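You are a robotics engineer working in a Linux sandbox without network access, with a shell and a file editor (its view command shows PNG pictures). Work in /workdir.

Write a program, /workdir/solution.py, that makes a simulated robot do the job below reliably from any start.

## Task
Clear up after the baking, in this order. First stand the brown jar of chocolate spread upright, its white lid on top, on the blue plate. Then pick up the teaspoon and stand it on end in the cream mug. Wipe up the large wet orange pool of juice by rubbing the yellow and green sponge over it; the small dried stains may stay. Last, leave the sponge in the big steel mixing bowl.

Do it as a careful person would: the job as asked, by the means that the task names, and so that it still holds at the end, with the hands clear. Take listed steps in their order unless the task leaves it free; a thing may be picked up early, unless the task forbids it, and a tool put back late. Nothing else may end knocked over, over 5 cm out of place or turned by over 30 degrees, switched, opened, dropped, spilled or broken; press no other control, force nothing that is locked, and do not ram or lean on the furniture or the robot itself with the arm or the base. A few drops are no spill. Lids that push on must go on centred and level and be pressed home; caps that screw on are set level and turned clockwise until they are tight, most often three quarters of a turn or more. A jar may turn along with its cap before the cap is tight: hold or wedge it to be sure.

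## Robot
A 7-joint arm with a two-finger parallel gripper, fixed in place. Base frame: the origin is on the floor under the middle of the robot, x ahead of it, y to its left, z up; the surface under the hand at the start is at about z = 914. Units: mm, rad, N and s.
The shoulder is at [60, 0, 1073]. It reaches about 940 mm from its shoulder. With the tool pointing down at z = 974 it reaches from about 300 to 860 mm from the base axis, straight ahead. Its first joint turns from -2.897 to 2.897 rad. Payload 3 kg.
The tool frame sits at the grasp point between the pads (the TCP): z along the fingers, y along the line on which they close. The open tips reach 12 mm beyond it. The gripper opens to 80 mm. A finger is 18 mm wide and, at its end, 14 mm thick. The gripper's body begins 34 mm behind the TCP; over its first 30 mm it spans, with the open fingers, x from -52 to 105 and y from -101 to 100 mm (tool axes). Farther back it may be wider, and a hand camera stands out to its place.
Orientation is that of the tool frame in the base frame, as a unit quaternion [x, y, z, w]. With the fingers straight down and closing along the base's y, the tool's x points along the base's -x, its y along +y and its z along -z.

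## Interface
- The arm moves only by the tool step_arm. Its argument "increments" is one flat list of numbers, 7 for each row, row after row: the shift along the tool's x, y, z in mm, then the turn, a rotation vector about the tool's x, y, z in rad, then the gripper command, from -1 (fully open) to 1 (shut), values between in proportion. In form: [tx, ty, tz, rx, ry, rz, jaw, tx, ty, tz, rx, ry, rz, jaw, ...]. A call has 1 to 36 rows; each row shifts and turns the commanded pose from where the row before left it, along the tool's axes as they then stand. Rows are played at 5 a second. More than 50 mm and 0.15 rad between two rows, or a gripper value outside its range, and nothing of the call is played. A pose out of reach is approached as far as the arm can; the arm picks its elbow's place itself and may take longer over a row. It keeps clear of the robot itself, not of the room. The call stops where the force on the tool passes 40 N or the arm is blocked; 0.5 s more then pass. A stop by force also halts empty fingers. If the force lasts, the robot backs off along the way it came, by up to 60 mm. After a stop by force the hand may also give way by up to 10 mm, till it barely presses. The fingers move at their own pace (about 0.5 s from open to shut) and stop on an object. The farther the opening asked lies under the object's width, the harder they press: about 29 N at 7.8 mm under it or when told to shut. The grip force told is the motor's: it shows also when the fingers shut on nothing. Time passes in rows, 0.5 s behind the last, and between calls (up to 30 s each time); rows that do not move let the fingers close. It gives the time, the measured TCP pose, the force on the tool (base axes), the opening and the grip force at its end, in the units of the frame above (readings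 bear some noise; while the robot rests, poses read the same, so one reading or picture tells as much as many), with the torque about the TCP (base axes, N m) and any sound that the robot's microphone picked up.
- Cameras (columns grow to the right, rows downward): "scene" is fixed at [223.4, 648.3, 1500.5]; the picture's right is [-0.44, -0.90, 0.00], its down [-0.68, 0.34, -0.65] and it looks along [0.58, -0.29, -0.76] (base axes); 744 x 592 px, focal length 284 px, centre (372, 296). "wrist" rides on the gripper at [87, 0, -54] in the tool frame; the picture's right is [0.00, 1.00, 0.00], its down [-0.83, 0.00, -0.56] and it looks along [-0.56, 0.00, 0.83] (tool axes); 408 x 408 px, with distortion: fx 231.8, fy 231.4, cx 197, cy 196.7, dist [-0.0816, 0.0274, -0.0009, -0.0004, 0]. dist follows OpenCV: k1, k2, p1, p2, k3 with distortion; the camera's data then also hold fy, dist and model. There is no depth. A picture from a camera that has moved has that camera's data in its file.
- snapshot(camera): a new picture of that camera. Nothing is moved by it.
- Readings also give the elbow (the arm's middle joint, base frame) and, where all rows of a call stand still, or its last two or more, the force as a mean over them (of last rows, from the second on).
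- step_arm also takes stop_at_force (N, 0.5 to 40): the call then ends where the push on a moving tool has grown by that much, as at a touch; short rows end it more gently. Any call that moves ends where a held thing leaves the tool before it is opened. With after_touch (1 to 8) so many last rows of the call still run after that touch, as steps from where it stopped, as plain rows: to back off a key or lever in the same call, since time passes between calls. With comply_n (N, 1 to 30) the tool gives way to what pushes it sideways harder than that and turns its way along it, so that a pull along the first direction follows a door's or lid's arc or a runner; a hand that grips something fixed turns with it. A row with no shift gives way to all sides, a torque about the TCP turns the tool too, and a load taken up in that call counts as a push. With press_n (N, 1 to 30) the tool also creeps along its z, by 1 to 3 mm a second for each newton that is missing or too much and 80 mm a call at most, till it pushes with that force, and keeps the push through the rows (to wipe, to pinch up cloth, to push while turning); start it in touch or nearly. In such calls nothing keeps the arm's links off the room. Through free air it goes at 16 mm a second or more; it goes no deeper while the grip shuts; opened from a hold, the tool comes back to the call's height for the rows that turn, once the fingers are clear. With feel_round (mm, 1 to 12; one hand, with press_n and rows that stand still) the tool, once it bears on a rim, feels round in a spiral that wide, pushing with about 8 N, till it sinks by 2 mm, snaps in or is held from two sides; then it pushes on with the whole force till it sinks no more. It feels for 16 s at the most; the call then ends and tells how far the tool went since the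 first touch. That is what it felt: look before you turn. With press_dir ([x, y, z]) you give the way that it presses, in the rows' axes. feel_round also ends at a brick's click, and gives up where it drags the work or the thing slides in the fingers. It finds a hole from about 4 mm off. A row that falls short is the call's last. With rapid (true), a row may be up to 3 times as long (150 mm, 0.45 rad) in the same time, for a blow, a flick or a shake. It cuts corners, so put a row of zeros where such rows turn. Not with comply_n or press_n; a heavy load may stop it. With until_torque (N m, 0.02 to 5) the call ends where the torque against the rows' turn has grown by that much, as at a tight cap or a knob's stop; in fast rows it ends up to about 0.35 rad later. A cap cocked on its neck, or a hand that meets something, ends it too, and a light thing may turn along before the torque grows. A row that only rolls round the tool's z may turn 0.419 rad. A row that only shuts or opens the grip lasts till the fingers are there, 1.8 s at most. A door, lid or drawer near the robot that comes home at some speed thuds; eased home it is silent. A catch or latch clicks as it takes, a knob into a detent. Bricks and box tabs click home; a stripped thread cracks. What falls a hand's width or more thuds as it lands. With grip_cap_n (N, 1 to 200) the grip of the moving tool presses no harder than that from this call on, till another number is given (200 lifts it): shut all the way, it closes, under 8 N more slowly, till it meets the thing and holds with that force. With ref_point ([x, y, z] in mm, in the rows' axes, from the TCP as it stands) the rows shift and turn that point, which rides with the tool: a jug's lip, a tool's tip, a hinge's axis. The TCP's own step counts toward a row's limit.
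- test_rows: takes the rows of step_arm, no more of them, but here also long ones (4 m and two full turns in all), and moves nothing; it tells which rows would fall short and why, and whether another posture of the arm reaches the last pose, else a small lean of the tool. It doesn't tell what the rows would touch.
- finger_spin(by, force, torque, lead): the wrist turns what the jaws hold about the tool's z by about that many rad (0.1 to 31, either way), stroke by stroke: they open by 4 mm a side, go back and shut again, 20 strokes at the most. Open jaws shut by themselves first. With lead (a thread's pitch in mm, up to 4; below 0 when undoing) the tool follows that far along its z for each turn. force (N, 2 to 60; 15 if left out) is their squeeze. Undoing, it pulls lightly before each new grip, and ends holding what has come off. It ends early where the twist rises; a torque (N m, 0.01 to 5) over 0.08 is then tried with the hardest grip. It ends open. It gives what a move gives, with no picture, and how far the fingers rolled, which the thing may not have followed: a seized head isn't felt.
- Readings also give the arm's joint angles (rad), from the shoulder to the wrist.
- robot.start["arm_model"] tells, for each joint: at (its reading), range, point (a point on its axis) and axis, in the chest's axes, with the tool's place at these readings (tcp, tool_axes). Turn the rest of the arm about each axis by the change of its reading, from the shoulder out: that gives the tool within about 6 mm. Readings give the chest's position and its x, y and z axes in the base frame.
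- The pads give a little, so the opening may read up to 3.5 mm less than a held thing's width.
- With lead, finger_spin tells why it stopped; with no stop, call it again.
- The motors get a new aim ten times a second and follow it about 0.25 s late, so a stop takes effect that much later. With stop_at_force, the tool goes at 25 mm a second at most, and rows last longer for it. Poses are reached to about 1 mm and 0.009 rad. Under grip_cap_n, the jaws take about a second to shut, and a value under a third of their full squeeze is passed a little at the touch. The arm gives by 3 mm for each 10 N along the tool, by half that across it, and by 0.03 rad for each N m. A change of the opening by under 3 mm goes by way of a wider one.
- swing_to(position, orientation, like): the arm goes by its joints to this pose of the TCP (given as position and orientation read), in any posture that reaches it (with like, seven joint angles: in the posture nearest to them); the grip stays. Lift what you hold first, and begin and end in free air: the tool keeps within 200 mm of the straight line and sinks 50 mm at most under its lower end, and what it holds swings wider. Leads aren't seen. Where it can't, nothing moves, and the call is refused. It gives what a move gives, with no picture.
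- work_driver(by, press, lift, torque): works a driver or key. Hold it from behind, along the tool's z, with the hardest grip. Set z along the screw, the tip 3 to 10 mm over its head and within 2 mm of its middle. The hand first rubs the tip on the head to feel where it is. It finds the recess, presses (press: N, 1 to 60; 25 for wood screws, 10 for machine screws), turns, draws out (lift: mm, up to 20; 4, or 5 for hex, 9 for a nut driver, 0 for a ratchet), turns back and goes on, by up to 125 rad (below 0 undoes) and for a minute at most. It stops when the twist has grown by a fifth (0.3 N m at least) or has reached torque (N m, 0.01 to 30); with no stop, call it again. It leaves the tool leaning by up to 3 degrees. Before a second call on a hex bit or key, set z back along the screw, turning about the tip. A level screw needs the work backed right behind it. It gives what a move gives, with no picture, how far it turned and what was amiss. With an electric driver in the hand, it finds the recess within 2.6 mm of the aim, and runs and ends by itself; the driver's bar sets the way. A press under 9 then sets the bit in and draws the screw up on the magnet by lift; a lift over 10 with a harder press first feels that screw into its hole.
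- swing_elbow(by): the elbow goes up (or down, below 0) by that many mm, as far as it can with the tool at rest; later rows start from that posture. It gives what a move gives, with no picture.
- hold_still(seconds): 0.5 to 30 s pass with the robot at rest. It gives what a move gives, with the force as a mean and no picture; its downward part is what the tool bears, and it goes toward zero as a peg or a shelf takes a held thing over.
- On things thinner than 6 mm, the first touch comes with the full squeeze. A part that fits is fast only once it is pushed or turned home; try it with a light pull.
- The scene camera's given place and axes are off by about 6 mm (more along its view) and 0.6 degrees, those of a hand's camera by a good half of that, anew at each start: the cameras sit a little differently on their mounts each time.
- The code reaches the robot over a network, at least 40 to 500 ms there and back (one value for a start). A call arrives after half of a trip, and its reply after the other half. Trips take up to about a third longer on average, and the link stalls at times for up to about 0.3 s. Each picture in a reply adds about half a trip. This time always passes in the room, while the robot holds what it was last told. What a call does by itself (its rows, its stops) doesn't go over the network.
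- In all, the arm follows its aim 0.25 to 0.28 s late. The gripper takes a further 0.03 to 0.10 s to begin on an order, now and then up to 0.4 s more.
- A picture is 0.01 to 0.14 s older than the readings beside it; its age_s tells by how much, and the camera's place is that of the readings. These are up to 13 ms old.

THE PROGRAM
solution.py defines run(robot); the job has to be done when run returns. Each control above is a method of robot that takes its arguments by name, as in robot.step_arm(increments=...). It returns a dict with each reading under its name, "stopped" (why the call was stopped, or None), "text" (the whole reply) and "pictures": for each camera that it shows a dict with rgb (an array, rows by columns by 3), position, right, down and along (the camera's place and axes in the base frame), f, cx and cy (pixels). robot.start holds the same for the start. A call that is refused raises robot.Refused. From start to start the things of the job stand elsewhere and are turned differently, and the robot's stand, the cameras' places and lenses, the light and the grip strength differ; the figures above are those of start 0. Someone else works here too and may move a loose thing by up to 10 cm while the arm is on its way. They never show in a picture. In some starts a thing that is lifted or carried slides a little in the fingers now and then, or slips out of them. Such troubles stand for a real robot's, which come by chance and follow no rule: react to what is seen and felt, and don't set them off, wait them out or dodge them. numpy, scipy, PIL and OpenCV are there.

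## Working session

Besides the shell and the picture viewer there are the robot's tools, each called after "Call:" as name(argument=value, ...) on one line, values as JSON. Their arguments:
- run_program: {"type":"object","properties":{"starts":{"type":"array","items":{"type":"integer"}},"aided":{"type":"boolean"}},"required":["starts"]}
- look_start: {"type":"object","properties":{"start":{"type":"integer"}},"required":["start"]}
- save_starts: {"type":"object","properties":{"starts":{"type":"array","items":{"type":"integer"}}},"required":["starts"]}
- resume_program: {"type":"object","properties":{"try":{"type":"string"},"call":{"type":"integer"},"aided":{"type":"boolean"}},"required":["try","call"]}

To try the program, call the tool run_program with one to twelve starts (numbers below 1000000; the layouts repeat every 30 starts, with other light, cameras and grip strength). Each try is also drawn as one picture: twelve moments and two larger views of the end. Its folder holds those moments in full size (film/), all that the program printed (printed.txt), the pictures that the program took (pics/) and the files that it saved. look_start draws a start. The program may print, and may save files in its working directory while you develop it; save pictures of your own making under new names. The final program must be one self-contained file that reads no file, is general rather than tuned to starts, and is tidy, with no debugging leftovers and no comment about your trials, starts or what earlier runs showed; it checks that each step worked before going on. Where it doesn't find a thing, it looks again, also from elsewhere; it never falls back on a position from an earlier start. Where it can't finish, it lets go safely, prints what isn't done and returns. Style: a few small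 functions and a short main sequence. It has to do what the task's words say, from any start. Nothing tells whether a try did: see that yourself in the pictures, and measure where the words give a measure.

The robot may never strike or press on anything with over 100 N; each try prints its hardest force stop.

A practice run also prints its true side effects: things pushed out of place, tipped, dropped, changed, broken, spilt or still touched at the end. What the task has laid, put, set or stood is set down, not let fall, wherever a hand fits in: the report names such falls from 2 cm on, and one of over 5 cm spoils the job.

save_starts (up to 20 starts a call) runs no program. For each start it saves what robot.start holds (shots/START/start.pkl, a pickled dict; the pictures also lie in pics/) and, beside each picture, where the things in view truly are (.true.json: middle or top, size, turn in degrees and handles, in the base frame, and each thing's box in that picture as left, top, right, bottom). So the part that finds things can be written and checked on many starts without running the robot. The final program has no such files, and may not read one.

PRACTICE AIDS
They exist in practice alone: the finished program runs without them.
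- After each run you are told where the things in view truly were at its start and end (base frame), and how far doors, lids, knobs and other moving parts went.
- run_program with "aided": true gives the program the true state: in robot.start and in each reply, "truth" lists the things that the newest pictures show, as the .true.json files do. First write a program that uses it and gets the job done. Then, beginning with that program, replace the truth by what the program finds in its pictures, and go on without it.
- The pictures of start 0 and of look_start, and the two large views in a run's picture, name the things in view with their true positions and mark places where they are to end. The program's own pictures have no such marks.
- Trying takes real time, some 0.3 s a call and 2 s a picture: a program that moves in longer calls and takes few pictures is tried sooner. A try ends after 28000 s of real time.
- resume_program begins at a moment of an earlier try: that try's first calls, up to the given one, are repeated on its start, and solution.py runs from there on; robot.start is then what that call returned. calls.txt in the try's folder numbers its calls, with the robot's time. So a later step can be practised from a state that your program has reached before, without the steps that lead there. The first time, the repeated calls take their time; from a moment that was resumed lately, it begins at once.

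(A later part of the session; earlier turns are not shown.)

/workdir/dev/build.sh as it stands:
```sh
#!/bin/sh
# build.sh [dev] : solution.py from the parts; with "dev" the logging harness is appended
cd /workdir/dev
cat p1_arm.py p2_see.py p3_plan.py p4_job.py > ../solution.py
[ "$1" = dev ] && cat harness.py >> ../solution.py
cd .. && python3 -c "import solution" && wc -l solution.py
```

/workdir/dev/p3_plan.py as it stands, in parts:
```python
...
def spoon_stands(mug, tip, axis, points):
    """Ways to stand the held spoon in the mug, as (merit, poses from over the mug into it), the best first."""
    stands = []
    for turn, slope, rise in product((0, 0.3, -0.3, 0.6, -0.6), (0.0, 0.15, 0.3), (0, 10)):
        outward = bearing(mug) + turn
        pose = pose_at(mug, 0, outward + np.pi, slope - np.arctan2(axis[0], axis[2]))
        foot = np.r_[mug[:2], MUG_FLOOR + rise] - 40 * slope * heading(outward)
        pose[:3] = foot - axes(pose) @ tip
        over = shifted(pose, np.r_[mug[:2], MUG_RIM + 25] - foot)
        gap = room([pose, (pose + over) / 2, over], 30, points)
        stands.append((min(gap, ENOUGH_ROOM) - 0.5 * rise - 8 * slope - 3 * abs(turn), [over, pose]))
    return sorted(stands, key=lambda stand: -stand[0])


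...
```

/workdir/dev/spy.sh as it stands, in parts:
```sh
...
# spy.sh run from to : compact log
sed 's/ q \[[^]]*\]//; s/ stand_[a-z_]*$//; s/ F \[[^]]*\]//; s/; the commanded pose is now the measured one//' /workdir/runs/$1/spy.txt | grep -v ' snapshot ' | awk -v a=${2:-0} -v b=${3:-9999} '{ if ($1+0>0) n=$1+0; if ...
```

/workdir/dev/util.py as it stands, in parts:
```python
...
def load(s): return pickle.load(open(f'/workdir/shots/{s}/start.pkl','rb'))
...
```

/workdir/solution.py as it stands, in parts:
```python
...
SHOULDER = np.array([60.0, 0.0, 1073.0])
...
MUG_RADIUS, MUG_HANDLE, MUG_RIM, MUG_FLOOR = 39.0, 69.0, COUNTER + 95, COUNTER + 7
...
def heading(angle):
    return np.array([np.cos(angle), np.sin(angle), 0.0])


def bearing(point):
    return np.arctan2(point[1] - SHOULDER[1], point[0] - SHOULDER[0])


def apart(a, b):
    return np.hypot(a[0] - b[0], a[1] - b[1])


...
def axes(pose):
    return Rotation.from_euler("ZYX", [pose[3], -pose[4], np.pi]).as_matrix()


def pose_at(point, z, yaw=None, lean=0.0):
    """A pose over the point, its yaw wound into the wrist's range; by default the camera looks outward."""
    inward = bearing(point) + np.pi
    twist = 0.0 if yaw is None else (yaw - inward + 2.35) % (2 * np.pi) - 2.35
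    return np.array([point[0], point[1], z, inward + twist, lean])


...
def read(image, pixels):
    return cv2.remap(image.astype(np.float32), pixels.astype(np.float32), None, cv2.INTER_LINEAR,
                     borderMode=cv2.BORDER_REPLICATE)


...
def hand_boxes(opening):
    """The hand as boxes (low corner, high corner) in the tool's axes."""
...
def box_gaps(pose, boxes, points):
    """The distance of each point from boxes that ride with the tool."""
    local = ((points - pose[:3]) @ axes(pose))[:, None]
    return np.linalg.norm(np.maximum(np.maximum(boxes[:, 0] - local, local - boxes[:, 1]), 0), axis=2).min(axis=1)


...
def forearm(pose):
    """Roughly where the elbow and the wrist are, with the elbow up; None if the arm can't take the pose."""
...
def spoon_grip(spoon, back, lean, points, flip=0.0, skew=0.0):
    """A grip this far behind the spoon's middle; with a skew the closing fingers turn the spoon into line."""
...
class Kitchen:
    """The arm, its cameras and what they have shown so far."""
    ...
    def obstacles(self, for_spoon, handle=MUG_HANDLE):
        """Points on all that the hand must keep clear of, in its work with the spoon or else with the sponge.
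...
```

```bash
cd /workdir; grep -v ' snapshot ' runs/036_start403/spy.txt | awk '{ if ($1+0>0) n=$1+0; if (n>=96 && n<=124) print }' | sed 's/ stand_[a-z_]*$//' | cut -c1-200; python3 - <<'E'
import pickle,numpy as np
L=pickle.load(open('runs/036_start403/log.pkl','rb'))
last=None
for t,p,T,s in L['pics']:
    b=T.get('steel mixing bowl')
    if b and b['centre']!=last: print(t[:30],b['centre']); last=b['centre']
print(L['places'])
E
```

```text
96 step_ 162.5 [477, 490, 929] F [0.1, -0.3, 0.4] w 7.1 20.2 q [0.9, 0.5, 0.0, 1.7, -0.4, 1.1, -0.9] @ grip grip_spoon
97 step_ 164.6 [477, 488, 1040] F [0.6, -1.0, -0.9] w 7.1 20.6 q [0.9, 0.4, 0.1, 1.6, -0.4, 1.4, -1.0] @ move retrace lift grip_spoon
98 step_ 167.5 [390, 388, 1198] F [0.3, 0.0, -0.2] w 7.1 21.3 q [0.8, -0.2, 0.1, 1.9, 0.0, 1.4, -1.2] @ travel find lower_spoon
99 swing 170.1 [391, 388, 1199] F [-0.2, 0.1, 0.7] w 7.1 20.7 q [0.8, -0.2, 0.1, 1.9, 0.0, 1.4, -0.0] @ swing travel find lower_spoon
100 step_ 172.0 [479, 498, 1208] F [0.1, 0.8, -0.6] w 7.1 20.6 q [0.8, 0.1, 0.1, 1.7, -0.0, 1.0, 0.0] @ move travel find lower_spoon
   # locate mug n=1 [651.12 514.37   0.  ] score 0.66 err 3
   # fit_held_spoon side 0 tip [95.97  8.39 63.52] was [99.83 -0.   51.5 ] true [98.32  2.19 49.84] score 0.53
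   # spoon_stands merit 11.1 [ 645.6   502.76 1035.67    3.56   -1.07]
102 step_ 174.8 [623, 483, 1177] F [0.6, 0.2, -0.5] w 7.1 20.3 q [1.0, 0.3, -0.4, 1.8, -1.2, 0.1, 1.4] @ move lower_spoon
104 step_ 176.2 [646, 503, 1148] F [-0.4, 0.4, 0.0] w 7.1 20.1 q [1.0, 0.4, -0.4, 1.7, -1.1, 0.1, 1.4] @ move lower_spoon
   # fit_held_spoon side 0 tip [97.11  4.86 52.49] was [95.97  8.39 63.52] true [98.08  4.02 49.71] score 0.51
   # spoon_stands merit 7.6 [ 643.95  505.89 1030.94    3.56   -1.17]
106 step_ 177.8 [621, 488, 1173] F [0.6, 0.6, 0.1] w 7.1 20.5 q [1.2, 0.3, -0.6, 1.7, -1.6, 0.1, 1.8] @ move lower_spoon
108 step_ 179.2 [645, 505, 1144] F [1.0, -0.1, 0.0] w 7.1 20.8 q [1.1, 0.4, -0.6, 1.6, -1.6, 0.1, 1.8] @ move lower_spoon
   # fit_held_spoon side 0 tip [95.97  5.93 54.93] was [97.11  4.86 52.49] true [100.01   2.51  46.7 ] score 0.60
110 step_ 182.8 [644, 506, 1088] F [-0.1, -0.1, 0.5] w 7.1 20.8 q [0.7, 0.4, -0.1, 1.6, -1.9, 0.2, 2.1] @ feel lower_spoon
   # match mug off [0. 3.] score 0.39
112 step_ 188.2 [645, 506, 1030] F [0.8, 0.4, 0.6] w 7.1 20.6 q [0.2, 0.6, 0.6, 1.7, -2.2, 0.5, 2.1] the forearm leant on something, up to 7 N TOUCH @ feel lower_spoon
113 step_ 189.6 [645, 506, 1030] F [0.4, 1.2, -0.1] w 30.2 0.0 q [0.2, 0.6, 0.6, 1.7, -2.2, 0.5, 2.1] @ grip
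114 step_ 191.3 [586, 479, 1058] F [-0.6, 0.6, 0.0] w 30.2 0.1 q [-0.1, 0.4, 0.9, 1.9, -2.2, 0.6, 2.1] @ move
115 step_ 192.4 [587, 479, 1118] F [0.6, 0.3, -0.1] w 30.2 0.0 q [-0.1, 0.3, 0.9, 1.9, -2.0, 0.5, 1.9] @ move
116 step_ 195.4 [436, 344, 1200] F [0.8, 0.1, 1.0] w 30.2 0.0 q [0.1, -0.2, 0.5, 1.9, 0.1, 1.4, 0.2] @ travel find inspect_mug _inspect spoon_in_mug
117 swing 197.2 [437, 344, 1198] F [-0.1, 0.1, -0.6] w 30.2 0.0 q [0.7, -0.2, 0.0, 1.9, 0.0, 1.4, -0.0] @ swing travel find inspect_mug _inspect spoon_in_mug
118 step_ 198.9 [480, 498, 1208] F [0.1, 0.3, 0.3] w 30.2 0.2 q [0.8, 0.1, 0.1, 1.7, -0.0, 1.0, 0.0] @ move travel find inspect_mug _inspect spoon_in_mug
   # locate mug n=1 [651.12 514.37   0.  ] score 0.59 err 3
120 step_ 201.5 [610, 346, 1184] F [-0.2, 0.0, -0.9] w 30.2 0.0 q [0.6, 0.1, -0.0, 1.8, 0.0, 1.0, -0.0] @ move travel find inspect_mug _inspect spoon_in_mug
   # locate mug n=1 [651.12 515.87   0.  ] score 0.65 err 2
122 step_ 203.6 [544, 424, 1210] F [0.5, 0.1, 0.5] w 30.2 0.0 q [0.7, 0.1, 0.1, 1.7, -0.0, 1.0, 0.0] @ move travel find inspect_mug _inspect spoon_in_mug
   # locate mug n=1 [651.12 514.37   0.  ] score 0.62 err 3
   # HANDLE 0.82 views [0.79 0.87 0.82] single [0.92 0.9  0.93] z 986.0
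124 step_ 206.6 [274, 374, 1214] F [-0.8, -0.4, 0.3] w 30.2 0.1 q [0.8, -0.4, 0.2, 2.1, 0.1, 1.4, -0.1] @ move travel find wipe_pool
   # locate pool n=1 [262.12 385.87   0.  ] score 0.75 
   # wet_spots area 7676
1 guesses find stand_jar_on_pl [488.0, 177.0, 976.0]
119 look find inspect_mug _ins [488.0, 175.0, 976.0]
{'plate': array([627.5, -68. ,   0. ]), 'jar': array([626.5, -69.5,   0. ]), 'bowl': array([489., 176.,   0.]), 'sponge': array([4.915e+02, 1.760e+02, 3.700e-01]), 'mug': array([651.11865021, 514.36910255,   0.        ]), 'pool': array([262.11865021, 385.86910255,   0.        ])}
```

```bash
cd /workdir; grep -l -E "leant|struck|rubbed|brush" runs/*/spy.txt | wc -l; ls runs/*/spy.txt | wc -l; grep -E "leant|struck|rubbed|brush" runs/0[12345]*/spy.txt | sed 's/runs\///; s/\/spy.txt//; s/ F \[[^]]*\]//' | cut -c1-210 | tail -30
```

```text
2
171
014_start134:199 step_ 306.5 [-230, 504, 1215] w 42.4 6.5 q [2.1, -0.0, -0.0, 1.8, -0.0, 1.2, 0.0] the forearm leant on something, up to 13 N stopped in row 4: the arm was blocked; the commanded pose is now the
014_start134:200 step_ 308.1 [-228, 502, 1216] w 42.4 6.4 q [2.4, -0.1, -0.3, 1.8, -0.0, 1.2, 0.0] the forearm leant on something, up to 5 N stopped in row 3: the arm was blocked (arm near the robot's body); th
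014_start134:320 step_ 503.5 [-225, 499, 1214] w 41.4 6.5 q [2.2, -0.1, -0.1, 1.8, -0.0, 1.2, 0.0] the forearm leant on something, up to 22 N stopped in row 4: the arm was blocked; the commanded pose is now the
014_start134:634 step_ 989.8 [-229, 505, 1216] w 41.2 6.3 q [2.1, -0.0, -0.0, 1.8, -0.0, 1.2, 0.0] the forearm leant on something, up to 13 N stopped in row 4: the arm was blocked (forearm on the robot's body);
014_start134:635 step_ 991.4 [-227, 502, 1218] w 41.2 6.8 q [2.4, -0.1, -0.3, 1.8, -0.0, 1.2, 0.0] the forearm leant on something, up to 6 N stopped in row 3: the arm was blocked (arm near the robot's body); th
036_start403:112 step_ 188.2 [645, 506, 1030] w 7.1 20.6 q [0.2, 0.6, 0.6, 1.7, -2.2, 0.5, 2.1] the forearm leant on something, up to 7 N TOUCH @ feel lower_spoon stand_spoon_in_mug
```

```bash
cd /workdir; for r in runs/03[046]_*/ runs/028_*/; do grep -E "TOUCH @ feel lower_spoon" $r/spy.txt | tail -1 | sed "s#^#${r:5:12} #; s/ F \[[^]]*\]//; s/@.*//" | cut -c1-150; done; python3 - <<'E'
import pickle
s=pickle.load(open('/workdir/shots/0/start.pkl','rb'))
print(s['arm_model']); print(s.keys())
E
```

```text
030_start358 120 step_ 220.3 [427, 563, 1029] w 7.0 28.2 q [0.9, 0.3, 0.1, 2.3, 0.1, -0.4, -0.1] TOUCH 
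030_start363 182 step_ 276.1 [918, -79, 1032] w 7.5 22.0 q [-0.1, 0.8, -0.0, 1.4, 0.2, -0.1, -0.2] TOUCH 
030_start365 87 step_ 135.5 [553, 547, 1032] w 7.5 24.3 q [0.9, 0.4, -0.0, 2.0, 0.1, -0.0, -0.1] TOUCH 
030_start367 203 step_ 318.7 [625, 468, 1031] w 7.0 20.3 q [1.2, 0.5, -0.7, 1.8, -1.7, 0.0, 2.1] TOUCH 
030_start368 189 step_ 281.2 [714, 5, 1030] w 6.9 25.0 q [-0.1, 0.2, 0.2, 2.3, 0.3, -0.3, -0.3] TOUCH 
030_start369 111 step_ 176.1 [562, 571, 1029] w 7.2 25.7 q [0.9, 0.5, -0.1, 1.9, -0.1, -0.3, 0.1] TOUCH 
030_start370 115 step_ 190.5 [615, 584, 1025] w 7.1 25.8 q [1.3, 0.7, -0.7, 1.6, -1.0, -0.1, 1.5] TOUCH 
030_start371 114 step_ 183.3 [657, 553, 1032] w 6.8 30.8 q [0.7, 0.7, 0.0, 1.7, 0.1, -0.2, -0.1] TOUCH 
030_start372 160 step_ 306.2 [598, 612, 1035] w 7.4 20.7 q [0.7, 0.6, 0.1, 1.6, -0.6, -0.1, 0.5] TOUCH 
030_start373 202 step_ 384.1 [644, 500, 1031] w 1.7 19.0 q [0.2, 0.6, 0.7, 1.7, -2.0, 0.9, 2.1] TOUCH 
030_start374 111 step_ 206.2 [829, -42, 1033] w 7.6 26.7 q [-0.6, 0.6, 0.6, 1.7, -2.2, 0.5, 2.1] TOUCH 
034_start375 106 step_ 206.3 [612, 578, 1035] w 7.2 23.0 q [0.8, 0.6, -0.0, 1.7, -0.2, -0.1, 0.2] TOUCH 
034_start376 110 step_ 212.6 [583, 695, 1031] w 7.3 20.0 q [1.0, 0.8, -0.1, 1.3, 0.1, 0.2, -0.1] TOUCH 
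034_start377 82 step_ 136.5 [841, 80, 1020] w 6.6 30.2 q [-0.3, 0.7, 0.6, 1.5, 2.1, 0.1, -2.5] TOUCH 
034_start378 142 step_ 225.0 [515, 641, 1030] w 7.1 23.9 q [1.0, 0.6, 0.0, 1.8, 0.0, -0.2, -0.0] TOUCH 
034_start379 80 step_ 123.0 [611, 607, 1030] w 7.3 26.7 q [0.8, 0.7, 0.1, 1.7, 0.1, -0.4, -0.1] TOUCH 
034_start380 196 step_ 308.5 [561, 738, 1031] w 7.5 21.9 q [1.0, 0.9, 0.0, 1.2, -0.0, 0.2, 0.0] TOUCH 
034_start381 111 step_ 203.8 [528, 482, 1027] w 6.8 24.7 q [0.9, 0.3, -0.1, 2.3, -0.0, -0.4, 0.1] TOUCH 
034_start382 224 step_ 361.8 [631, 576, 1024] w 7.5 23.2 q [0.8, 0.7, -0.1, 1.7, -0.1, -0.4, 0.1] TOUCH 
034_start383 102 step_ 190.3 [179, 868, 1026] w 6.8 30.3 q [1.4, 0.9, -0.1, 1.3, -0.6, -0.2, 0.7] TOUCH 
034_start384 169 step_ 286.9 [819, -24, 1030] w 7.6 29.4 q [-0.6, 0.6, 0.7, 1.8, -2.2, 0.5, 2.1] TOUCH 
034_start385 103 step_ 146.4 [857, -114, 1035] w 7.3 23.1 q [-0.0, 0.7, -0.2, 1.7, -0.3, -0.4, 0.3] TOUCH 
034_start386 108 step_ 179.4 [521, 543, 1030] w 7.2 26.8 q [0.8, 0.4, 0.1, 2.1, 0.1, -0.3, -0.1] TOUCH 
036_start403 112 step_ 188.2 [645, 506, 1030] w 7.1 20.6 q [0.2, 0.6, 0.6, 1.7, -2.2, 0.5, 2.1] the forearm leant on something, up to 7 N TOUCH 
036_start405 113 step_ 189.8 [615, 572, 1031] w 7.3 20.4 q [0.8, 0.6, 0.1, 1.8, 0.2, -0.3, -0.2] TOUCH 
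028_start341 108 step_ 174.1 [656, 552, 1029] w 7.0 32.3 q [1.5, 1.0, -1.2, 1.6, -0.8, -0.3, 1.7] TOUCH 
028_start348 216 step_ 372.4 [512, 645, 1031] w 6.6 23.6 q [1.0, 0.6, 0.0, 1.8, 0.2, -0.2, -0.2] TOUCH 
028_start355 116 step_ 186.2 [859, -111, 1032] w 7.5 30.2 q [-0.1, 0.7, -0.0, 1.7, -0.0, -0.4, 0.0] TOUCH 
028_start356 127 step_ 227.7 [524, 544, 1034] w 7.1 32.5 q [1.0, 0.4, -0.2, 2.1, -0.2, -0.4, 0.2] TOUCH 
028_start357 133 step_ 249.6 [628, 547, 1031] w 7.4 20.3 q [0.7, 0.6, 0.1, 1.8, 0.3, -0.3, -0.3] TOUCH 
028_start358 115 step_ 215.1 [432, 560, 1029] w 6.5 29.6 q [0.2, 0.5, 1.0, 2.2, 0.7, -0.6, -1.0] TOUCH 
028_start359 102 step_ 197.7 [528, 537, 1032] w 7.4 27.1 q [1.0, 0.4, -0.1, 2.1, -0.1, -0.4, 0.1] TOUCH 
028_start360 74 step_ 111.5 [538, 602, 1035] w 7.5 24.1 q [1.3, 0.6, -0.5, 1.9, -0.4, -0.5, 0.6] TOUCH 
028_start361 137 step_ 218.7 [548, 524, 1030] w 6.6 28.3 q [0.8, 0.4, 0.1, 2.1, 0.2, -0.3, -0.2] TOUCH 
028_start362 129 step_ 216.7 [839, -52, 1031] w 7.3 29.2 q [-0.1, 0.6, 0.0, 1.8, 0.1, -0.3, -0.1] TOUCH 
028_start363 188 step_ 296.9 [916, -82, 1030] w 1.5 22.0 q [-0.0, 0.8, -0.0, 1.4, 0.3, -0.1, -0.2] TOUCH 
028_start364 122 step_ 210.8 [681, 562, 1034] w 7.3 23.5 q [0.7, 0.7, -0.0, 1.5, -0.5, -0.1, 0.4] TOUCH 
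{'at': [0.25272, -0.61296, 0.09303, 2.11045, 0.05358, 1.64166, 0.33249], 'range': [[-2.86234, 2.86234], [-1.72788, 1.72788], [-2.86234, 2.86234], [0.10472, 3.03687], [-2.86234, 2.86234], [-0.57596, 3.12414], [-3.64774, 2.07694]], 'point': [[60.0, 0.0, 0.0], [60.0, 0.0, 0.0], [-116.0, -45.4, 258.5], [-52.9, -21.2, 305.7], [302.2, 106.1, 415.2], [302.2, 106.1, 415.2], [385.4, 134.8, 308.2]], 'axis': [[0.0, 0.0, 1.0], [-0.25, 0.9682, 0.0], [-0.557, -0.1438, 0.818], [-0.3224, 0.9451, -0.0534], [0.9428, 0.3257, 0.071], [-0.3265, 0.9452, 0.0], [0.0002, 0.0, -1.0]], 'slides': [False, False, False, False, False, False, False], 'tcp': [385.4, 134.8, 208.2], 'tool_axes': [[-1.0, -0.0002, -0.0002], [-0.0002, 1.0, 0.0], [0.0002, 0.0, -1.0]]}
dict_keys(['stopped', 'text', 'time', 'position', 'orientation', 'ft_force', 'wrist_torque', 'width', 'grasp_force', 'joint angles', 'elbow', 'chest position', 'chest axes', 'pictures', 'arm_model'])
```

```bash
cd /workdir; sh dev/build.sh; md5sum solution.py
cat > dev/st1.py <<'E'
import sys,glob,pickle,re,numpy as np
sys.path.insert(0,'/workdir')
from solution import *
np.set_printoptions(suppress=True,precision=1,linewidth=200)
rows=[]
for f in sorted(glob.glob('/workdir/runs/0[23]*/log.pkl')):
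    run=f.split('/')[-2]
    if run[:3] not in ('024','025','026','028','030','034','036'): continue
    L=pickle.load(open(f,'rb'))
    if L['clutter'] is None: continue
    txt=open(f.replace('log.pkl','spy.txt')).read()
    m=re.findall(r'spoon_stands merit (\S+) \[([^\]]*)\]',txt)
    q=re.findall(r'q \[([^\]]*)\].*TOUCH @ feel lower_spoon',txt)
    if not m or not q: continue
    pose=np.array(m[-1][1].split(),float); mug=L['places']['mug']
    turn=pose[3]-np.pi-bearing(mug)
    k=Kitchen.__new__(Kitchen);k.places=L['places'];k.clutter=L['clutter']
    rows.append((int(run[-3:])%30,run,turn,pose,m[-1][0],q[-1],k))
pickle.dump([(a,b,c,d,e,f,k.places,k.clutter) for a,b,c,d,e,f,k in rows],open('/tmp/stands.pkl','wb'))
print(len(rows))
for r in sorted(rows,key=lambda r:r[:2]):
    q=np.array(r[5].split(','),float)
    if abs(r[2])>0.1 or abs(q[4])>0.8: print(r[0],r[1],round(r[2],2),r[3][4],r[4],r[5])
E
python3 dev/st1.py
```

```text
1189 solution.py
a3c41e9dff8169f544696bad1e11024c  solution.py
71
0 024_start330 -0.3 -1.14 10.1 0.5, 0.5, 0.5, 1.7, -2.1, 0.4, 2.1
7 025_start337 -0.3 -1.01 10.3 1.1, 0.5, -0.6, 1.8, -1.7, 0.0, 2.0
7 030_start367 -0.3 -1.01 8.3 1.2, 0.5, -0.7, 1.8, -1.7, 0.0, 2.1
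8 025_start338 -0.3 -1.03 10.2 -0.9, 0.3, 0.9, 2.1, -2.1, 0.4, 2.1
10 030_start370 -0.3 -1.03 8.5 1.3, 0.7, -0.7, 1.6, -1.0, -0.1, 1.5
11 026_start341 -0.3 -1.17 9.6 1.5, 1.0, -1.2, 1.6, -0.8, -0.3, 1.7
11 028_start341 -0.3 -1.17 7.6 1.5, 1.0, -1.2, 1.6, -0.8, -0.3, 1.7
13 030_start373 -0.6 -1.22 10.2 0.2, 0.6, 0.7, 1.7, -2.0, 0.9, 2.1
13 036_start403 -0.3 -1.17 7.6 0.2, 0.6, 0.6, 1.7, -2.2, 0.5, 2.1
14 026_start344 -0.29 -1.18 11.1 -0.6, 0.6, 0.6, 1.7, -2.2, 0.5, 2.1
14 030_start374 -0.3 -1.17 11.1 -0.6, 0.6, 0.6, 1.7, -2.2, 0.5, 2.1
17 026_start347 0.3 -1.17 4.8 -0.3, 0.6, 0.5, 1.5, 2.2, 0.1, -2.5
17 034_start377 0.3 -1.16 3.5 -0.3, 0.7, 0.6, 1.5, 2.1, 0.1, -2.5
21 024_start321 -0.3 -1.03 10.0 0.1, 0.3, 0.8, 2.0, -2.1, 0.4, 2.1
23 024_start323 -0.3 -1.2 11.1 1.9, 1.1, -0.8, 1.4, -0.1, -0.2, 0.8
24 024_start324 -0.6 -1.17 7.5 -0.3, 0.5, 0.4, 1.7, -1.9, 0.8, 2.1
24 034_start384 -0.29 -1.16 11.1 -0.6, 0.6, 0.7, 1.8, -2.2, 0.5, 2.1
27 024_start327 -0.3 -1.16 9.8 0.5, 0.6, 0.4, 1.6, -2.1, 0.4, 2.1
28 024_start328 -0.3 -1.04 10.1 0.2, 0.3, 0.8, 2.0, -2.1, 0.4, 2.1
```

```bash
cd /workdir; cat > dev/st2.py <<'E'
import sys,glob,pickle,re,numpy as np
sys.path.insert(0,'/workdir')
from solution import *
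np.set_printoptions(suppress=True,precision=0,linewidth=200)
M=pickle.load(open('/workdir/shots/0/start.pkl','rb'))['arm_model']
def fk(q):
    P=np.array(M['point'],float)+[0,0,1073];A=np.array(M['axis'],float);A/=np.linalg.norm(A,axis=1)[:,None];t=np.array(M['tcp'])+[0,0,1073]
    for i in range(7):
        R=Rotation.from_rotvec(A[i]*(q[i]-M['at'][i]));o=P[i].copy()
        P[i+1:]=R.apply(P[i+1:]-o)+o if i<6 else P[i+1:];A[i+1:]=R.apply(A[i+1:]) if i<6 else A[i+1:];t=R.apply(t-o)+o
    return P,A,t
def seg(points,a,b,r):
    s=np.clip((points-a)@(b-a)/((b-a)@(b-a)),0,1);d=np.linalg.norm(points-a-s[:,None]*(b-a),axis=1)
    return d.min()-r,points[d.argmin()]
def who(p,pl):
    for n,r in (('bowl',135),('mug',72),('jar',45),('plate',102)):
        if apart(p,pl[n])<r: return n
    return f'clutter z{p[2]:.0f}'
for lay,run,turn,pose,merit,q,pl,cl in sorted(pickle.load(open('/tmp/stands.pkl','rb')),key=lambda r:r[:2]):
    q=np.array(q.split(','),float)
    k=Kitchen.__new__(Kitchen);k.places=dict(pl);k.clutter=cl;k.places['sponge']=np.array([0,-900,0.])
    pts=k.obstacles(True,MUG_RADIUS)
    P,A,t=fk(q);w=P[4]+(pose[:3]-t)*0
    side=seg(pts,w,w+80*A[5],52)
    if abs(turn)<0.1 and side[0]>25: continue
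    mug=pl['mug'];tip=axes(pose).T@(np.r_[mug[:2],MUG_FLOOR]-pose[:3])
    p0=pose.copy();p0[3]=bearing(mug)+np.pi;p0[:3]=np.r_[mug[:2],MUG_FLOOR]-axes(p0)@tip
    j=forearm(p0)
    if j is None: s='planar unreachable'
    else:
        a=seg(pts,j[1],j[0],70);hb=box_gaps(p0,hand_boxes(30),pts)
        s=f'planar arm {a[0]:.0f} {who(a[1],pl)} hand {hb.min():.0f} {who(pts[hb.argmin()],pl)} wz {j[1][2]:.0f}'
    print(lay,run[:3],run[-3:],f'turn {turn:.1f} side piece {side[0]:.0f} {who(side[1],pl)} |',s,'| fkerr',int(np.linalg.norm(t-pose[:3])))
E
python3 dev/st2.py
```

```text
0 024 330 turn -0.3 side piece 51 bowl | planar arm 6 bowl hand 11 mug wz 1038 | fkerr 47
7 025 337 turn -0.3 side piece 8 bowl | planar arm -1 bowl hand 11 mug wz 1069 | fkerr 37
7 030 367 turn -0.3 side piece 22 bowl | planar arm 3 bowl hand 10 mug wz 1068 | fkerr 25
8 025 338 turn -0.3 side piece 24 bowl | planar unreachable | fkerr 14
10 030 370 turn -0.3 side piece 24 bowl | planar arm 1 bowl hand 9 mug wz 1061 | fkerr 24
11 026 341 turn -0.3 side piece 15 bowl | planar arm -3 bowl hand 11 mug wz 1032 | fkerr 26
11 028 341 turn -0.3 side piece 15 bowl | planar arm -4 bowl hand 9 mug wz 1030 | fkerr 28
11 030 371 turn -0.0 side piece 19 bowl | planar arm 19 bowl hand 10 mug wz 1070 | fkerr 71
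13 030 373 turn -0.6 side piece 22 bowl | planar unreachable | fkerr 24
13 036 403 turn -0.3 side piece -12 bowl | planar unreachable | fkerr 14
14 026 344 turn -0.3 side piece 9 bowl | planar unreachable | fkerr 30
14 030 374 turn -0.3 side piece 9 bowl | planar unreachable | fkerr 30
17 026 347 turn 0.3 side piece 169 clutter z1002 | planar unreachable | fkerr 48
17 034 377 turn 0.3 side piece 131 clutter z994 | planar unreachable | fkerr 33
21 024 321 turn -0.3 side piece 61 bowl | planar unreachable | fkerr 64
21 034 381 turn 0.0 side piece 20 bowl | planar arm 11 bowl hand 8 mug wz 1080 | fkerr 20
23 024 323 turn -0.3 side piece 33 bowl | planar arm 3 bowl hand 13 mug wz 1028 | fkerr 77
23 034 383 turn 0.0 side piece 18 bowl | planar arm 15 bowl hand 8 mug wz 1036 | fkerr 19
24 024 324 turn -0.6 side piece 86 bowl | planar unreachable | fkerr 40
24 034 384 turn -0.3 side piece 33 bowl | planar unreachable | fkerr 63
27 024 327 turn -0.3 side piece 42 bowl | planar arm 1 bowl hand 11 mug wz 1034 | fkerr 58
28 024 328 turn -0.3 side piece 60 bowl | planar unreachable | fkerr 37
```

```bash
cd /workdir; cat > dev/st3.py <<'E'
import sys,glob,pickle,re,numpy as np
sys.path.insert(0,'/workdir')
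import solution as S
from solution import *
def arm_gap(pose,pts):
    j=forearm(pose)
    if j is None: return -50
    e,w=j;b=e-w;s=np.clip((pts-w)@b/(b@b),0,1);return np.linalg.norm(pts-w-s[:,None]*b,axis=1).min()
seen=set()
for lay,run,turn,pose,merit,q,pl,cl in sorted(pickle.load(open('/tmp/stands.pkl','rb')),key=lambda r:r[:2]):
    if lay in seen: continue
    seen.add(lay)
    k=Kitchen.__new__(Kitchen);k.places=dict(pl);k.clutter=cl;k.places['sponge']=np.array([0,-900,0.])
    pts=k.obstacles(True,MUG_RADIUS);mug=pl['mug'];out=[]
    for lean in (0.4,0.55,0.7):
        g=spoon_grip(np.array([500.,0,np.pi]),34.,lean,np.array([[0,2000,0.]]));tip,axis=g.tip,g.axis
        best=[]
        for slope,rise in product((0,.15,.3),(0,10)):
            o=bearing(mug);p=pose_at(mug,0,o+np.pi,slope-np.arctan2(axis[0],axis[2]))
            foot=np.r_[mug[:2],MUG_FLOOR+rise]-40*slope*heading(o);p[:3]=foot-axes(p)@tip
            a=arm_gap(p,pts);h=box_gaps(p,hand_boxes(30),pts).min()
            best.append((min(a-60,h,12)-.5*rise-8*slope,a,h,slope,rise))
        b=max(best);out.append(f'm{b[0]:5.1f} arm{b[1]:4.0f} hand{b[2]:3.0f} s{b[3]:.2f} r{b[4]:<2}')
    print(f'{lay:2} R{apart(mug,SHOULDER):.0f}',' | '.join(out))
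E
python3 dev/st3.py
```

```text
 0 R779 m  6.4 arm  92 hand  8 s0.15 r0  | m  8.0 arm  88 hand  8 s0.00 r0  | m  7.4 arm 109 hand  7 s0.00 r0 
 1 R725 m  6.5 arm  97 hand  8 s0.15 r0  | m  7.8 arm  94 hand  8 s0.00 r0  | m  7.3 arm 110 hand  7 s0.00 r0 
 2 R791 m  6.3 arm  95 hand  8 s0.15 r0  | m  7.9 arm  91 hand  8 s0.00 r0  | m  7.3 arm 114 hand  7 s0.00 r0 
 3 R870 m  8.4 arm  69 hand  8 s0.00 r0  | m  7.8 arm  87 hand  8 s0.00 r0  | m  7.3 arm 108 hand  7 s0.00 r0 
 4 R847 m  7.0 arm  72 hand 15 s0.00 r10 | m  7.8 arm  86 hand  8 s0.00 r0  | m  7.3 arm 109 hand  7 s0.00 r0 
 5 R744 m  5.8 arm  82 hand 12 s0.15 r10 | m  6.7 arm 100 hand  8 s0.15 r0  | m  7.3 arm  95 hand  7 s0.00 r0 
 6 R633 m  3.0 arm 100 hand 10 s0.30 r10 | m  6.8 arm  95 hand  8 s0.15 r0  | m  7.3 arm  94 hand  7 s0.00 r0 
 7 R743 m  6.3 arm  70 hand  8 s0.15 r0  | m  6.9 arm  67 hand  8 s0.00 r0  | m  7.3 arm  85 hand  7 s0.00 r0 
 8 R662 m  2.6 arm  94 hand 10 s0.30 r10 | m  6.7 arm  86 hand  8 s0.15 r0  | m  7.3 arm  82 hand  7 s0.00 r0 
 9 R768 m  6.3 arm 151 hand  8 s0.15 r0  | m  7.8 arm 148 hand  8 s0.00 r0  | m  7.3 arm 162 hand  7 s0.00 r0 
10 R812 m  6.5 arm  72 hand  8 s0.15 r0  | m  7.8 arm  68 hand  8 s0.00 r0  | m  7.3 arm  93 hand  7 s0.00 r0 
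11 R820 m  6.5 arm  87 hand  8 s0.15 r0  | m  7.8 arm  84 hand  8 s0.00 r0  | m  7.3 arm 106 hand  7 s0.00 r0 
12 R825 m  8.3 arm  86 hand  8 s0.00 r0  | m  7.8 arm 105 hand  8 s0.00 r0  | m  7.3 arm 127 hand  7 s0.00 r0 
13 R782 m  2.7 arm  94 hand 10 s0.30 r10 | m  6.6 arm  85 hand  8 s0.15 r0  | m  7.3 arm  81 hand  7 s0.00 r0 
14 R780 m -1.2 arm 102 hand  0 s0.15 r0  | m  5.9 arm  99 hand  6 s0.00 r0  | m  1.2 arm 117 hand  1 s0.00 r0 
15 R807 m  6.7 arm  67 hand  8 s0.00 r0  | m  7.8 arm  80 hand  8 s0.00 r0  | m  7.3 arm  99 hand  7 s0.00 r0 
16 R880 m  2.3 arm  80 hand  5 s0.30 r0  | m  6.7 arm  82 hand  8 s0.15 r0  | m  7.3 arm  80 hand  7 s0.00 r0 
17 R791 m  1.8 arm 141 hand  3 s0.15 r0  | m  7.8 arm 148 hand  8 s0.00 r0  | m  7.4 arm 168 hand  7 s0.00 r0 
18 R799 m  7.0 arm 103 hand 15 s0.00 r10 | m  7.8 arm 114 hand  8 s0.00 r0  | m  7.3 arm 133 hand  7 s0.00 r0 
19 R828 m  8.3 arm  87 hand  8 s0.00 r0  | m  7.8 arm 100 hand  8 s0.00 r0  | m  7.3 arm 119 hand  7 s0.00 r0 
20 R891 m  5.5 arm  72 hand 14 s0.15 r10 | m  6.7 arm  89 hand  8 s0.15 r0  | m  7.3 arm  89 hand  7 s0.00 r0 
21 R678 m  6.6 arm  71 hand  8 s0.15 r0  | m  6.9 arm  89 hand  8 s0.15 r0  | m  7.4 arm  85 hand  7 s0.00 r0 
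22 R821 m  8.4 arm 111 hand  8 s0.00 r0  | m  7.8 arm 121 hand  8 s0.00 r0  | m  7.4 arm 137 hand  7 s0.00 r0 
23 R885 m  8.4 arm  82 hand  8 s0.00 r0  | m  7.8 arm  97 hand  8 s0.00 r0  | m  7.3 arm 116 hand  7 s0.00 r0 
24 R770 m  6.4 arm 107 hand  8 s0.15 r0  | m  8.0 arm 104 hand  8 s0.00 r0  | m  7.3 arm 122 hand  7 s0.00 r0 
25 R815 m  8.4 arm 100 hand  8 s0.00 r0  | m  7.8 arm 113 hand  8 s0.00 r0  | m  7.4 arm 131 hand  7 s0.00 r0 
26 R723 m  6.3 arm 148 hand  8 s0.15 r0  | m  7.9 arm 146 hand  8 s0.00 r0  | m  7.3 arm 157 hand  7 s0.00 r0 
27 R799 m  6.6 arm  85 hand  8 s0.15 r0  | m  7.8 arm  82 hand  8 s0.00 r0  | m  7.4 arm 103 hand  7 s0.00 r0 
28 R680 m  6.6 arm 103 hand  8 s0.15 r0  | m  7.8 arm  99 hand  8 s0.00 r0  | m  7.3 arm 115 hand  7 s0.00 r0 
29 R722 m  6.3 arm 110 hand  8 s0.15 r0  | m  7.9 arm 106 hand  8 s0.00 r0  | m  7.3 arm 124 hand  7 s0.00 r0 
```

```bash
cd /workdir; cat > solution.py <<'E'
def run(robot):
    print(robot.start["text"])
E
grep -h "force on the tool\|40 N" runs/0[23]*/spy.txt | sed 's/ q \[[^]]*\]//' | cut -c1-230 | tail
```

```text
109 step_ 217.4 [693, -104, 929] F [0.4, -0.1, 1.3] w 7.4 21.4 stopped in row 2: the force on the tool passed its limit at 40 N (the readings are from after the stop); the c @ grip grip_spoon stand_spoon_in_mug
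85 step_ 167.6 [97, 485, 929] F [0.6, 0.2, 0.1] w 35.9 0.1 stopped in row 5: the force on the tool passed its limit at 40 N (the readings are from after the stop); the c @ feel touch_down grip_spoon stand_spoon_in_mug
```

Call:
resume_program(try="035_start405", call=71)

```text
start 405: the program ran to its end; ended at 107 s after 0 calls; force stops 0; side effects: spoon is still touched; top sponge was laid on the spill, not wiped over it; picture: runs/037_start405/film.png
truly, at the start (base frame, mm): choc spread jar middle [523.0, 212.0, 973.0], turned -45.0 degrees; side plate middle [701.0, -59.0, 924.0], turned 33.0 degrees; teaspoon middle [537.0, 438.0, 921.0], turned -50.0 degrees; mug middle [635.0, 587.0, 961.0], turned 25.0 degrees; sponge middle [460.0, 576.0, 930.0]; steel mixing bowl middle [523.0, 212.0, 976.0], turned -45.0 degrees; lid middle [523.0, 212.0, 1021.0], turned -45.0 degrees
truly, at the end (base frame, mm): choc spread jar middle [703.0, -58.0, 975.0], turned -75.0 degrees; side plate middle [701.0, -59.0, 924.0], turned 33.0 degrees; teaspoon middle [498.0, 423.0, 921.0], turned -102.0 degrees; mug middle [635.0, 587.0, 961.0], turned 25.0 degrees; sponge middle [460.0, 576.0, 930.0]; steel mixing bowl middle [523.0, 212.0, 976.0], turned -45.0 degrees; side plate middle [721.0, 354.0, 924.0], turned -45.0 degrees; coffee pod middle [290.0, 651.0, 936.0], turned -45.0 degrees; coffee pod middle [343.0, 704.0, 936.0], turned -5.0 degrees; tumbler middle [651.0, 764.0, 960.0], turned -45.0 degrees; food can middle [276.0, 757.0, 968.0], turned -45.0 degrees; can lid middle [276.0, 757.0, 1024.0], turned -45.0 degrees; degreaser bottle middle [803.0, 704.0, 1028.0], turned -45.0 degrees; noodle bowl middle [898.0, 516.0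, 956.0], turned -45.0 degrees
truly, parts that move: coffee drawer slides from 0 (shut) to 380 (open) mm: 0 at the start, 0 to 0 on the way, 0 at the end; utensil drawer slides from 0 (shut) to 380 (open) mm: 0 at the start, 0 to 0 on the way, 0 at the end
time: 106.6
position: [508.7, 467.1, 926.4]
orientation: [-0.618, 0.786, 0.0, 0.0]
ft_force: [0.1, 0.5, 0.0]
mean force: [-0.04, 0.06, 0.04]
wrist_torque: [-0.04, 0.03, -0.02]
width: 8.1
grasp_force: 19.5
joint angles: [0.417, 0.499, 0.433, 1.812, -0.264, 0.885, -0.36]
elbow: [244.3, 119.2, 1314.0]
joints allow a turn about the tool's z of: [2.618, -3.665]
chest position: [-0.1, 0.3, 1073.0]
chest axes: [[1.0, 0.0, 0.0], [0.0, 1.0, 0.0], [0.0, 0.0, 1.0]]
```

Call:
resume_program(try="035_start405", call=101)

```text
start 405: the program ran to its end; ended at 167 s after 0 calls; force stops 1, the hardest at 40 N; side effects: spoon is still touched; top sponge was laid on the spill, not wiped over it; picture: runs/038_start405/film.png
truly, at the start (base frame, mm): choc spread jar middle [523.0, 212.0, 973.0], turned -45.0 degrees; side plate middle [701.0, -59.0, 924.0], turned 33.0 degrees; teaspoon middle [537.0, 438.0, 921.0], turned -50.0 degrees; mug middle [635.0, 587.0, 961.0], turned 25.0 degrees; sponge middle [460.0, 576.0, 930.0]; steel mixing bowl middle [523.0, 212.0, 976.0], turned -45.0 degrees; lid middle [523.0, 212.0, 1021.0], turned -45.0 degrees
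truly, at the end (base frame, mm): choc spread jar middle [703.0, -58.0, 975.0], turned -75.0 degrees; side plate middle [701.0, -59.0, 924.0], turned 33.0 degrees; teaspoon middle [249.0, 528.0, 921.0], turned 8.0 degrees; mug middle [635.0, 587.0, 961.0], turned 25.0 degrees; sponge middle [460.0, 576.0, 930.0]; steel mixing bowl middle [523.0, 212.0, 976.0], turned -45.0 degrees; coffee pod middle [290.0, 651.0, 936.0], turned -45.0 degrees; coffee pod middle [343.0, 704.0, 936.0], turned -5.0 degrees; food can middle [276.0, 757.0, 968.0], turned -45.0 degrees; can lid middle [276.0, 757.0, 1024.0], turned -45.0 degrees; pod jar middle [177.0, 799.0, 975.0], turned 17.0 degrees; pod jar lid middle [177.0, 799.0, 1028.0], turned 17.0 degrees
time: 166.6
position: [210.3, 523.8, 929.1]
orientation: [0.962, 0.048, 0.27, -0.013]
ft_force: [0.0, 0.3, 0.0]
mean force: [-0.05, 0.03, -0.08]
wrist_torque: [-0.04, 0.03, -0.02]
width: 7.1
grasp_force: 21.3
joint angles: [1.175, 0.182, 0.22, 2.278, -0.909, 0.744, -1.147]
elbow: [95.3, 132.2, 1369.0]
joints allow a turn about the tool's z of: [3.142, -2.443]
chest position: [-0.1, 0.3, 1073.0]
chest axes: [[1.0, 0.0, 0.0], [0.0, 1.0, 0.0], [0.0, 0.0, 1.0]]
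stops so far: 1, the hardest at 40 N
```

Call:
resume_program(try="035_start405", call=97)

```text
start 405: the program ran to its end; ended at 161 s after 0 calls; force stops 1, the hardest at 40 N; side effects: top sponge was laid on the spill, not wiped over it; picture: runs/039_start405/film.png
truly, at the start (base frame, mm): choc spread jar middle [523.0, 212.0, 973.0], turned -45.0 degrees; side plate middle [701.0, -59.0, 924.0], turned 33.0 degrees; teaspoon middle [537.0, 438.0, 921.0], turned -50.0 degrees; mug middle [635.0, 587.0, 961.0], turned 25.0 degrees; sponge middle [460.0, 576.0, 930.0]; steel mixing bowl middle [523.0, 212.0, 976.0], turned -45.0 degrees; lid middle [523.0, 212.0, 1021.0], turned -45.0 degrees
truly, at the end (base frame, mm): choc spread jar middle [703.0, -58.0, 975.0], turned -75.0 degrees; side plate middle [701.0, -59.0, 924.0], turned 33.0 degrees; teaspoon middle [249.0, 529.0, 921.0], turned 7.0 degrees; mug middle [635.0, 587.0, 961.0], turned 25.0 degrees; sponge middle [460.0, 576.0, 930.0]; steel mixing bowl middle [523.0, 212.0, 976.0], turned -45.0 degrees; coffee pod middle [290.0, 651.0, 936.0], turned -45.0 degrees; coffee pod middle [343.0, 704.0, 936.0], turned -5.0 degrees; food can middle [276.0, 757.0, 968.0], turned -45.0 degrees; can lid middle [276.0, 757.0, 1024.0], turned -45.0 degrees; pod jar middle [177.0, 799.0, 975.0], turned 17.0 degrees; pod jar lid middle [177.0, 799.0, 1028.0], turned 17.0 degrees
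time: 161.0
position: [210.4, 523.7, 929.2]
orientation: [0.962, 0.048, 0.27, -0.013]
ft_force: [0.0, 0.4, 0.0]
wrist_torque: [0.0, 0.01, -0.01]
width: 35.7
grasp_force: 0.1
joint angles: [1.175, 0.182, 0.22, 2.279, -0.908, 0.744, -1.148]
elbow: [94.6, 133.1, 1366.8]
joints allow a turn about the tool's z of: [3.142, -2.443]
chest position: [-0.1, 0.3, 1073.0]
chest axes: [[1.0, 0.0, 0.0], [0.0, 1.0, 0.0], [0.0, 0.0, 1.0]]
stops so far: 1, the hardest at 40 N
stopped in row 6: the force on the tool passed its limit at 40 N (the readings are from after the stop); the commanded pose is now the measured one
```

```bash
cd /workdir; cat dev/ed1.py; python3 - <<'E'
p='/workdir/dev/p3_plan.py';s=open(p).read()
a='''    """Ways to stand the held spoon in the mug, as (merit, poses from over the mug into it), the best first."""
    stands = []
    for turn, slope, rise in product((0, 0.3, -0.3, 0.6, -0.6), (0.0, 0.15, 0.3), (0, 10)):'''
b='''    """Ways to stand the held spoon in the mug, as (merit, poses from over the mug into it), the best first.

    The fingers point straight outward or to the left; to the right they would roll the forearm's wide side down.
    """
    stands = []
    for turn, slope, rise in product((0, 0.3, 0.6), (0.0, 0.15, 0.3), (0, 10)):'''
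assert a in s;s=s.replace(a,b)
a='- 8 * slope - 3 * abs(turn), [over, pose]';assert a in s
s=s.replace(a,'- 8 * slope - 12 * turn, [over, pose]')
open(p,'w').write(s)
E
sh dev/build.sh; cat > dev/st4.py <<'E'
import sys,glob,pickle,re,numpy as np
sys.path.insert(0,'/workdir')
from solution import *
seen=set()
for lay,run,turn,pose,merit,q,pl,cl in sorted(pickle.load(open('/tmp/stands.pkl','rb')),key=lambda r:r[:2]):
    k=Kitchen.__new__(Kitchen);k.places=dict(pl);k.clutter=cl;k.places['sponge']=np.array([0,-900,0.])
    pts=k.obstacles(True);mug=pl['mug'];out=[]
    for lean in (0.4,0.55,0.7):
        ms=[]
        for back in (34.,42.):
            g=spoon_grip(np.array([500.,0,np.pi]),back,lean,np.array([[0,2000,0.]]))
            m,(o,p)=spoon_stands(mug,g.tip,g.axis,pts)[0]
            ms.append(f'{m:4.0f} t{p[3]-np.pi-bearing(mug):4.1f} s{p[4]+np.arctan2(g.axis[0],g.axis[2]):.2f}')
        out.append(' '.join(ms))
    if lay not in seen or min(float(o[:4]) for o in out[1:])<4: print(f'{lay:2}',' |'.join(out))
    seen.add(lay)
E
python3 dev/st4.py
```

```text
import re
def sub(f,a,b,n=1):
    s=open(f).read();assert s.count(a)>=1,(f,a);assert n!=1 or s.count(a)==1,(f,a,s.count(a));open(f,'w').write(s.replace(a,b))
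def func(f,name,new,indent=''):
    s=open(f).read()
    m=re.search(r'^%sdef %s\(.*?(?=^\n*(?:%s)(?:def |class |# ---|[A-Z_]+ = )|\Z)'%(indent,name,(indent+'|') if indent else ''),s,re.S|re.M);assert m,name
    old=m.group(0);tail=old[len(old.rstrip('\n')):]
    open(f,'w').write(s[:m.start()]+(new.strip('\n')+tail if new else '')+s[m.end():])
1192 solution.py
 0    6 t-0.0 s0.15    7 t-0.0 s0.15 |   8 t-0.0 s0.00   12 t-0.0 s0.00 |   7 t-0.0 s0.00   12 t-0.0 s0.00
 1    6 t-0.0 s0.15    7 t-0.0 s0.15 |   8 t-0.0 s0.00   12 t-0.0 s0.00 |   7 t-0.0 s0.00   11 t-0.0 s0.00
 2    6 t-0.0 s0.15    7 t-0.0 s0.00 |   8 t-0.0 s0.00   12 t-0.0 s0.00 |   7 t-0.0 s0.00   12 t-0.0 s0.00
 3    6 t-0.0 s0.15    7 t-0.0 s0.15 |   8 t-0.0 s0.00   12 t-0.0 s0.00 |   7 t-0.0 s0.00   11 t-0.0 s0.00
 4    6 t-0.0 s0.15    7 t-0.0 s0.15 |   8 t-0.0 s0.00   12 t-0.0 s0.00 |   7 t-0.0 s0.00   11 t-0.0 s0.00
 5    4 t 0.0 s0.15    7 t 0.0 s0.15 |   7 t 0.0 s0.15   11 t 0.0 s0.15 |   7 t 0.0 s0.00   11 t 0.0 s0.00
 6    3 t 0.0 s0.30    5 t 0.0 s0.30 |   7 t 0.0 s0.15   11 t 0.0 s0.15 |   7 t 0.0 s0.00   11 t 0.0 s0.00
 7    3 t-0.0 s0.30    5 t-0.0 s0.30 |   7 t-0.0 s0.15   10 t-0.0 s0.15 |   7 t-0.0 s0.00   12 t-0.0 s0.00
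 8    3 t 0.0 s0.30    5 t 0.0 s0.30 |   7 t 0.0 s0.15   10 t 0.0 s0.15 |   7 t 0.0 s0.00   12 t 0.0 s0.00
 9    6 t-0.0 s0.15    7 t-0.0 s0.15 |   8 t-0.0 s0.00   12 t-0.0 s0.00 |   7 t-0.0 s0.00   12 t-0.0 s0.00
10    3 t 0.0 s0.30    6 t 0.0 s0.15 |   7 t 0.0 s0.15   11 t 0.0 s0.15 |   7 t 0.0 s0.00   11 t 0.0 s0.00
11    7 t-0.0 s0.15    7 t-0.0 s0.15 |   8 t-0.0 s0.00   12 t-0.0 s0.00 |   7 t-0.0 s0.00   11 t-0.0 s0.00
12    8 t-0.0 s0.00    9 t-0.0 s0.00 |   8 t-0.0 s0.00   12 t-0.0 s0.00 |   7 t-0.0 s0.00   11 t-0.0 s0.00
13    3 t 0.0 s0.30    5 t 0.0 s0.30 |   7 t 0.0 s0.15   10 t 0.0 s0.15 |   7 t 0.0 s0.00   12 t 0.0 s0.00
14   -1 t 0.0 s0.15   -1 t 0.0 s0.15 |   6 t 0.0 s0.00    6 t 0.0 s0.00 |   1 t 0.0 s0.00    1 t 0.0 s0.00
15    7 t-0.0 s0.15    7 t-0.0 s0.15 |   8 t-0.0 s0.00   12 t-0.0 s0.00 |   7 t-0.0 s0.00   11 t-0.0 s0.00
16    2 t-0.0 s0.30    5 t-0.0 s0.30 |   7 t-0.0 s0.15   10 t-0.0 s0.15 |   7 t-0.0 s0.00   12 t-0.0 s0.00
17    3 t 0.3 s0.00    5 t 0.6 s0.00 |   8 t 0.0 s0.00   12 t 0.0 s0.00 |   7 t 0.0 s0.00   11 t 0.0 s0.00
18    7 t-0.0 s0.00   12 t-0.0 s0.00 |   8 t-0.0 s0.00   12 t-0.0 s0.00 |   7 t-0.0 s0.00   11 t-0.0 s0.00
19    8 t-0.0 s0.00   12 t-0.0 s0.00 |   8 t-0.0 s0.00   12 t-0.0 s0.00 |   7 t-0.0 s0.00   11 t-0.0 s0.00
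20    3 t-0.0 s0.30    2 t-0.0 s0.15 |   7 t-0.0 s0.15   11 t-0.0 s0.15 |   7 t-0.0 s0.00   11 t-0.0 s0.00
21    3 t-0.0 s0.30    5 t-0.0 s0.30 |   7 t-0.0 s0.15   11 t-0.0 s0.15 |   7 t-0.0 s0.00   11 t-0.0 s0.00
22    8 t-0.0 s0.00   12 t-0.0 s0.00 |   8 t-0.0 s0.00   12 t-0.0 s0.00 |   7 t-0.0 s0.00   11 t-0.0 s0.00
23    8 t-0.0 s0.00   12 t-0.0 s0.00 |   8 t-0.0 s0.00   12 t-0.0 s0.00 |   7 t-0.0 s0.00   11 t-0.0 s0.00
24    6 t-0.0 s0.15    7 t-0.0 s0.15 |   8 t-0.0 s0.00   12 t-0.0 s0.00 |   7 t-0.0 s0.00   12 t-0.0 s0.00
25    8 t-0.0 s0.00   12 t-0.0 s0.00 |   8 t-0.0 s0.00   12 t-0.0 s0.00 |   7 t-0.0 s0.00   11 t-0.0 s0.00
26    6 t 0.0 s0.15    7 t 0.0 s0.15 |   8 t 0.0 s0.00   12 t 0.0 s0.00 |   7 t 0.0 s0.00   12 t 0.0 s0.00
27    7 t-0.0 s0.15    7 t-0.0 s0.15 |   8 t-0.0 s0.00   12 t-0.0 s0.00 |   7 t-0.0 s0.00   11 t-0.0 s0.00
28    7 t-0.0 s0.15    7 t-0.0 s0.15 |   8 t-0.0 s0.00   12 t-0.0 s0.00 |   7 t-0.0 s0.00   11 t-0.0 s0.00
29    6 t-0.0 s0.15    7 t-0.0 s0.15 |   8 t-0.0 s0.00   12 t-0.0 s0.00 |   7 t-0.0 s0.00   12 t-0.0 s0.00
```

```bash
cd /workdir; cat > dev/st5.py <<'E'
import sys,glob,pickle,re,numpy as np
sys.path.insert(0,'/workdir')
from solution import *
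np.set_printoptions(suppress=True,precision=0,linewidth=200)
low=[]
for f in sorted(glob.glob('/workdir/runs/0[123]*/log.pkl')):
    run=f.split('/')[-2]
    try: L=pickle.load(open(f,'rb'))
    except Exception: continue
    if L.get('clutter') is None or 'mug' not in L['places'] or 'jar' not in L['places']: continue
    k=Kitchen.__new__(Kitchen);k.places=dict(L['places']);k.clutter=L['clutter'];k.places['sponge']=np.array([0,-900,0.])
    pts=k.obstacles(True);mug=k.places['mug'];out=[]
    for lean in (0.4,0.55,0.7):
        g=spoon_grip(np.array([500.,0,np.pi]),42.,lean,np.array([[0,2000,0.]]))
        m,(o,p)=spoon_stands(mug,g.tip,g.axis,pts)[0];out.append(m)
        if lean==.55: hb=np.array([box_gaps(p,b[None],pts) for b in hand_boxes(30)]);i,j=np.unravel_index(hb.argmin(),hb.shape);info=(i,pts[j]-[*mug[:2],914],int(hb.min()))
    low.append(out[1])
    if min(out[1:])<7: print(int(run.split('start')[1])%30,run,np.array(out),info,mug[:2])
print(len(low))
E
python3 dev/st5.py
```

```text
10 014_start130 [ 3.  7. 11.] (np.int64(0), array([-32.,  22.,  95.]), 11) [626. 587.]
2 016_start152 [-1.  0.  0.] (np.int64(4), array([-44., -74., 136.]), 0) [847. -52.]
14 026_start344 [-1.  6.  1.] (np.int64(4), array([-26., -85., 152.]), 5) [838. -44.]
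156
```

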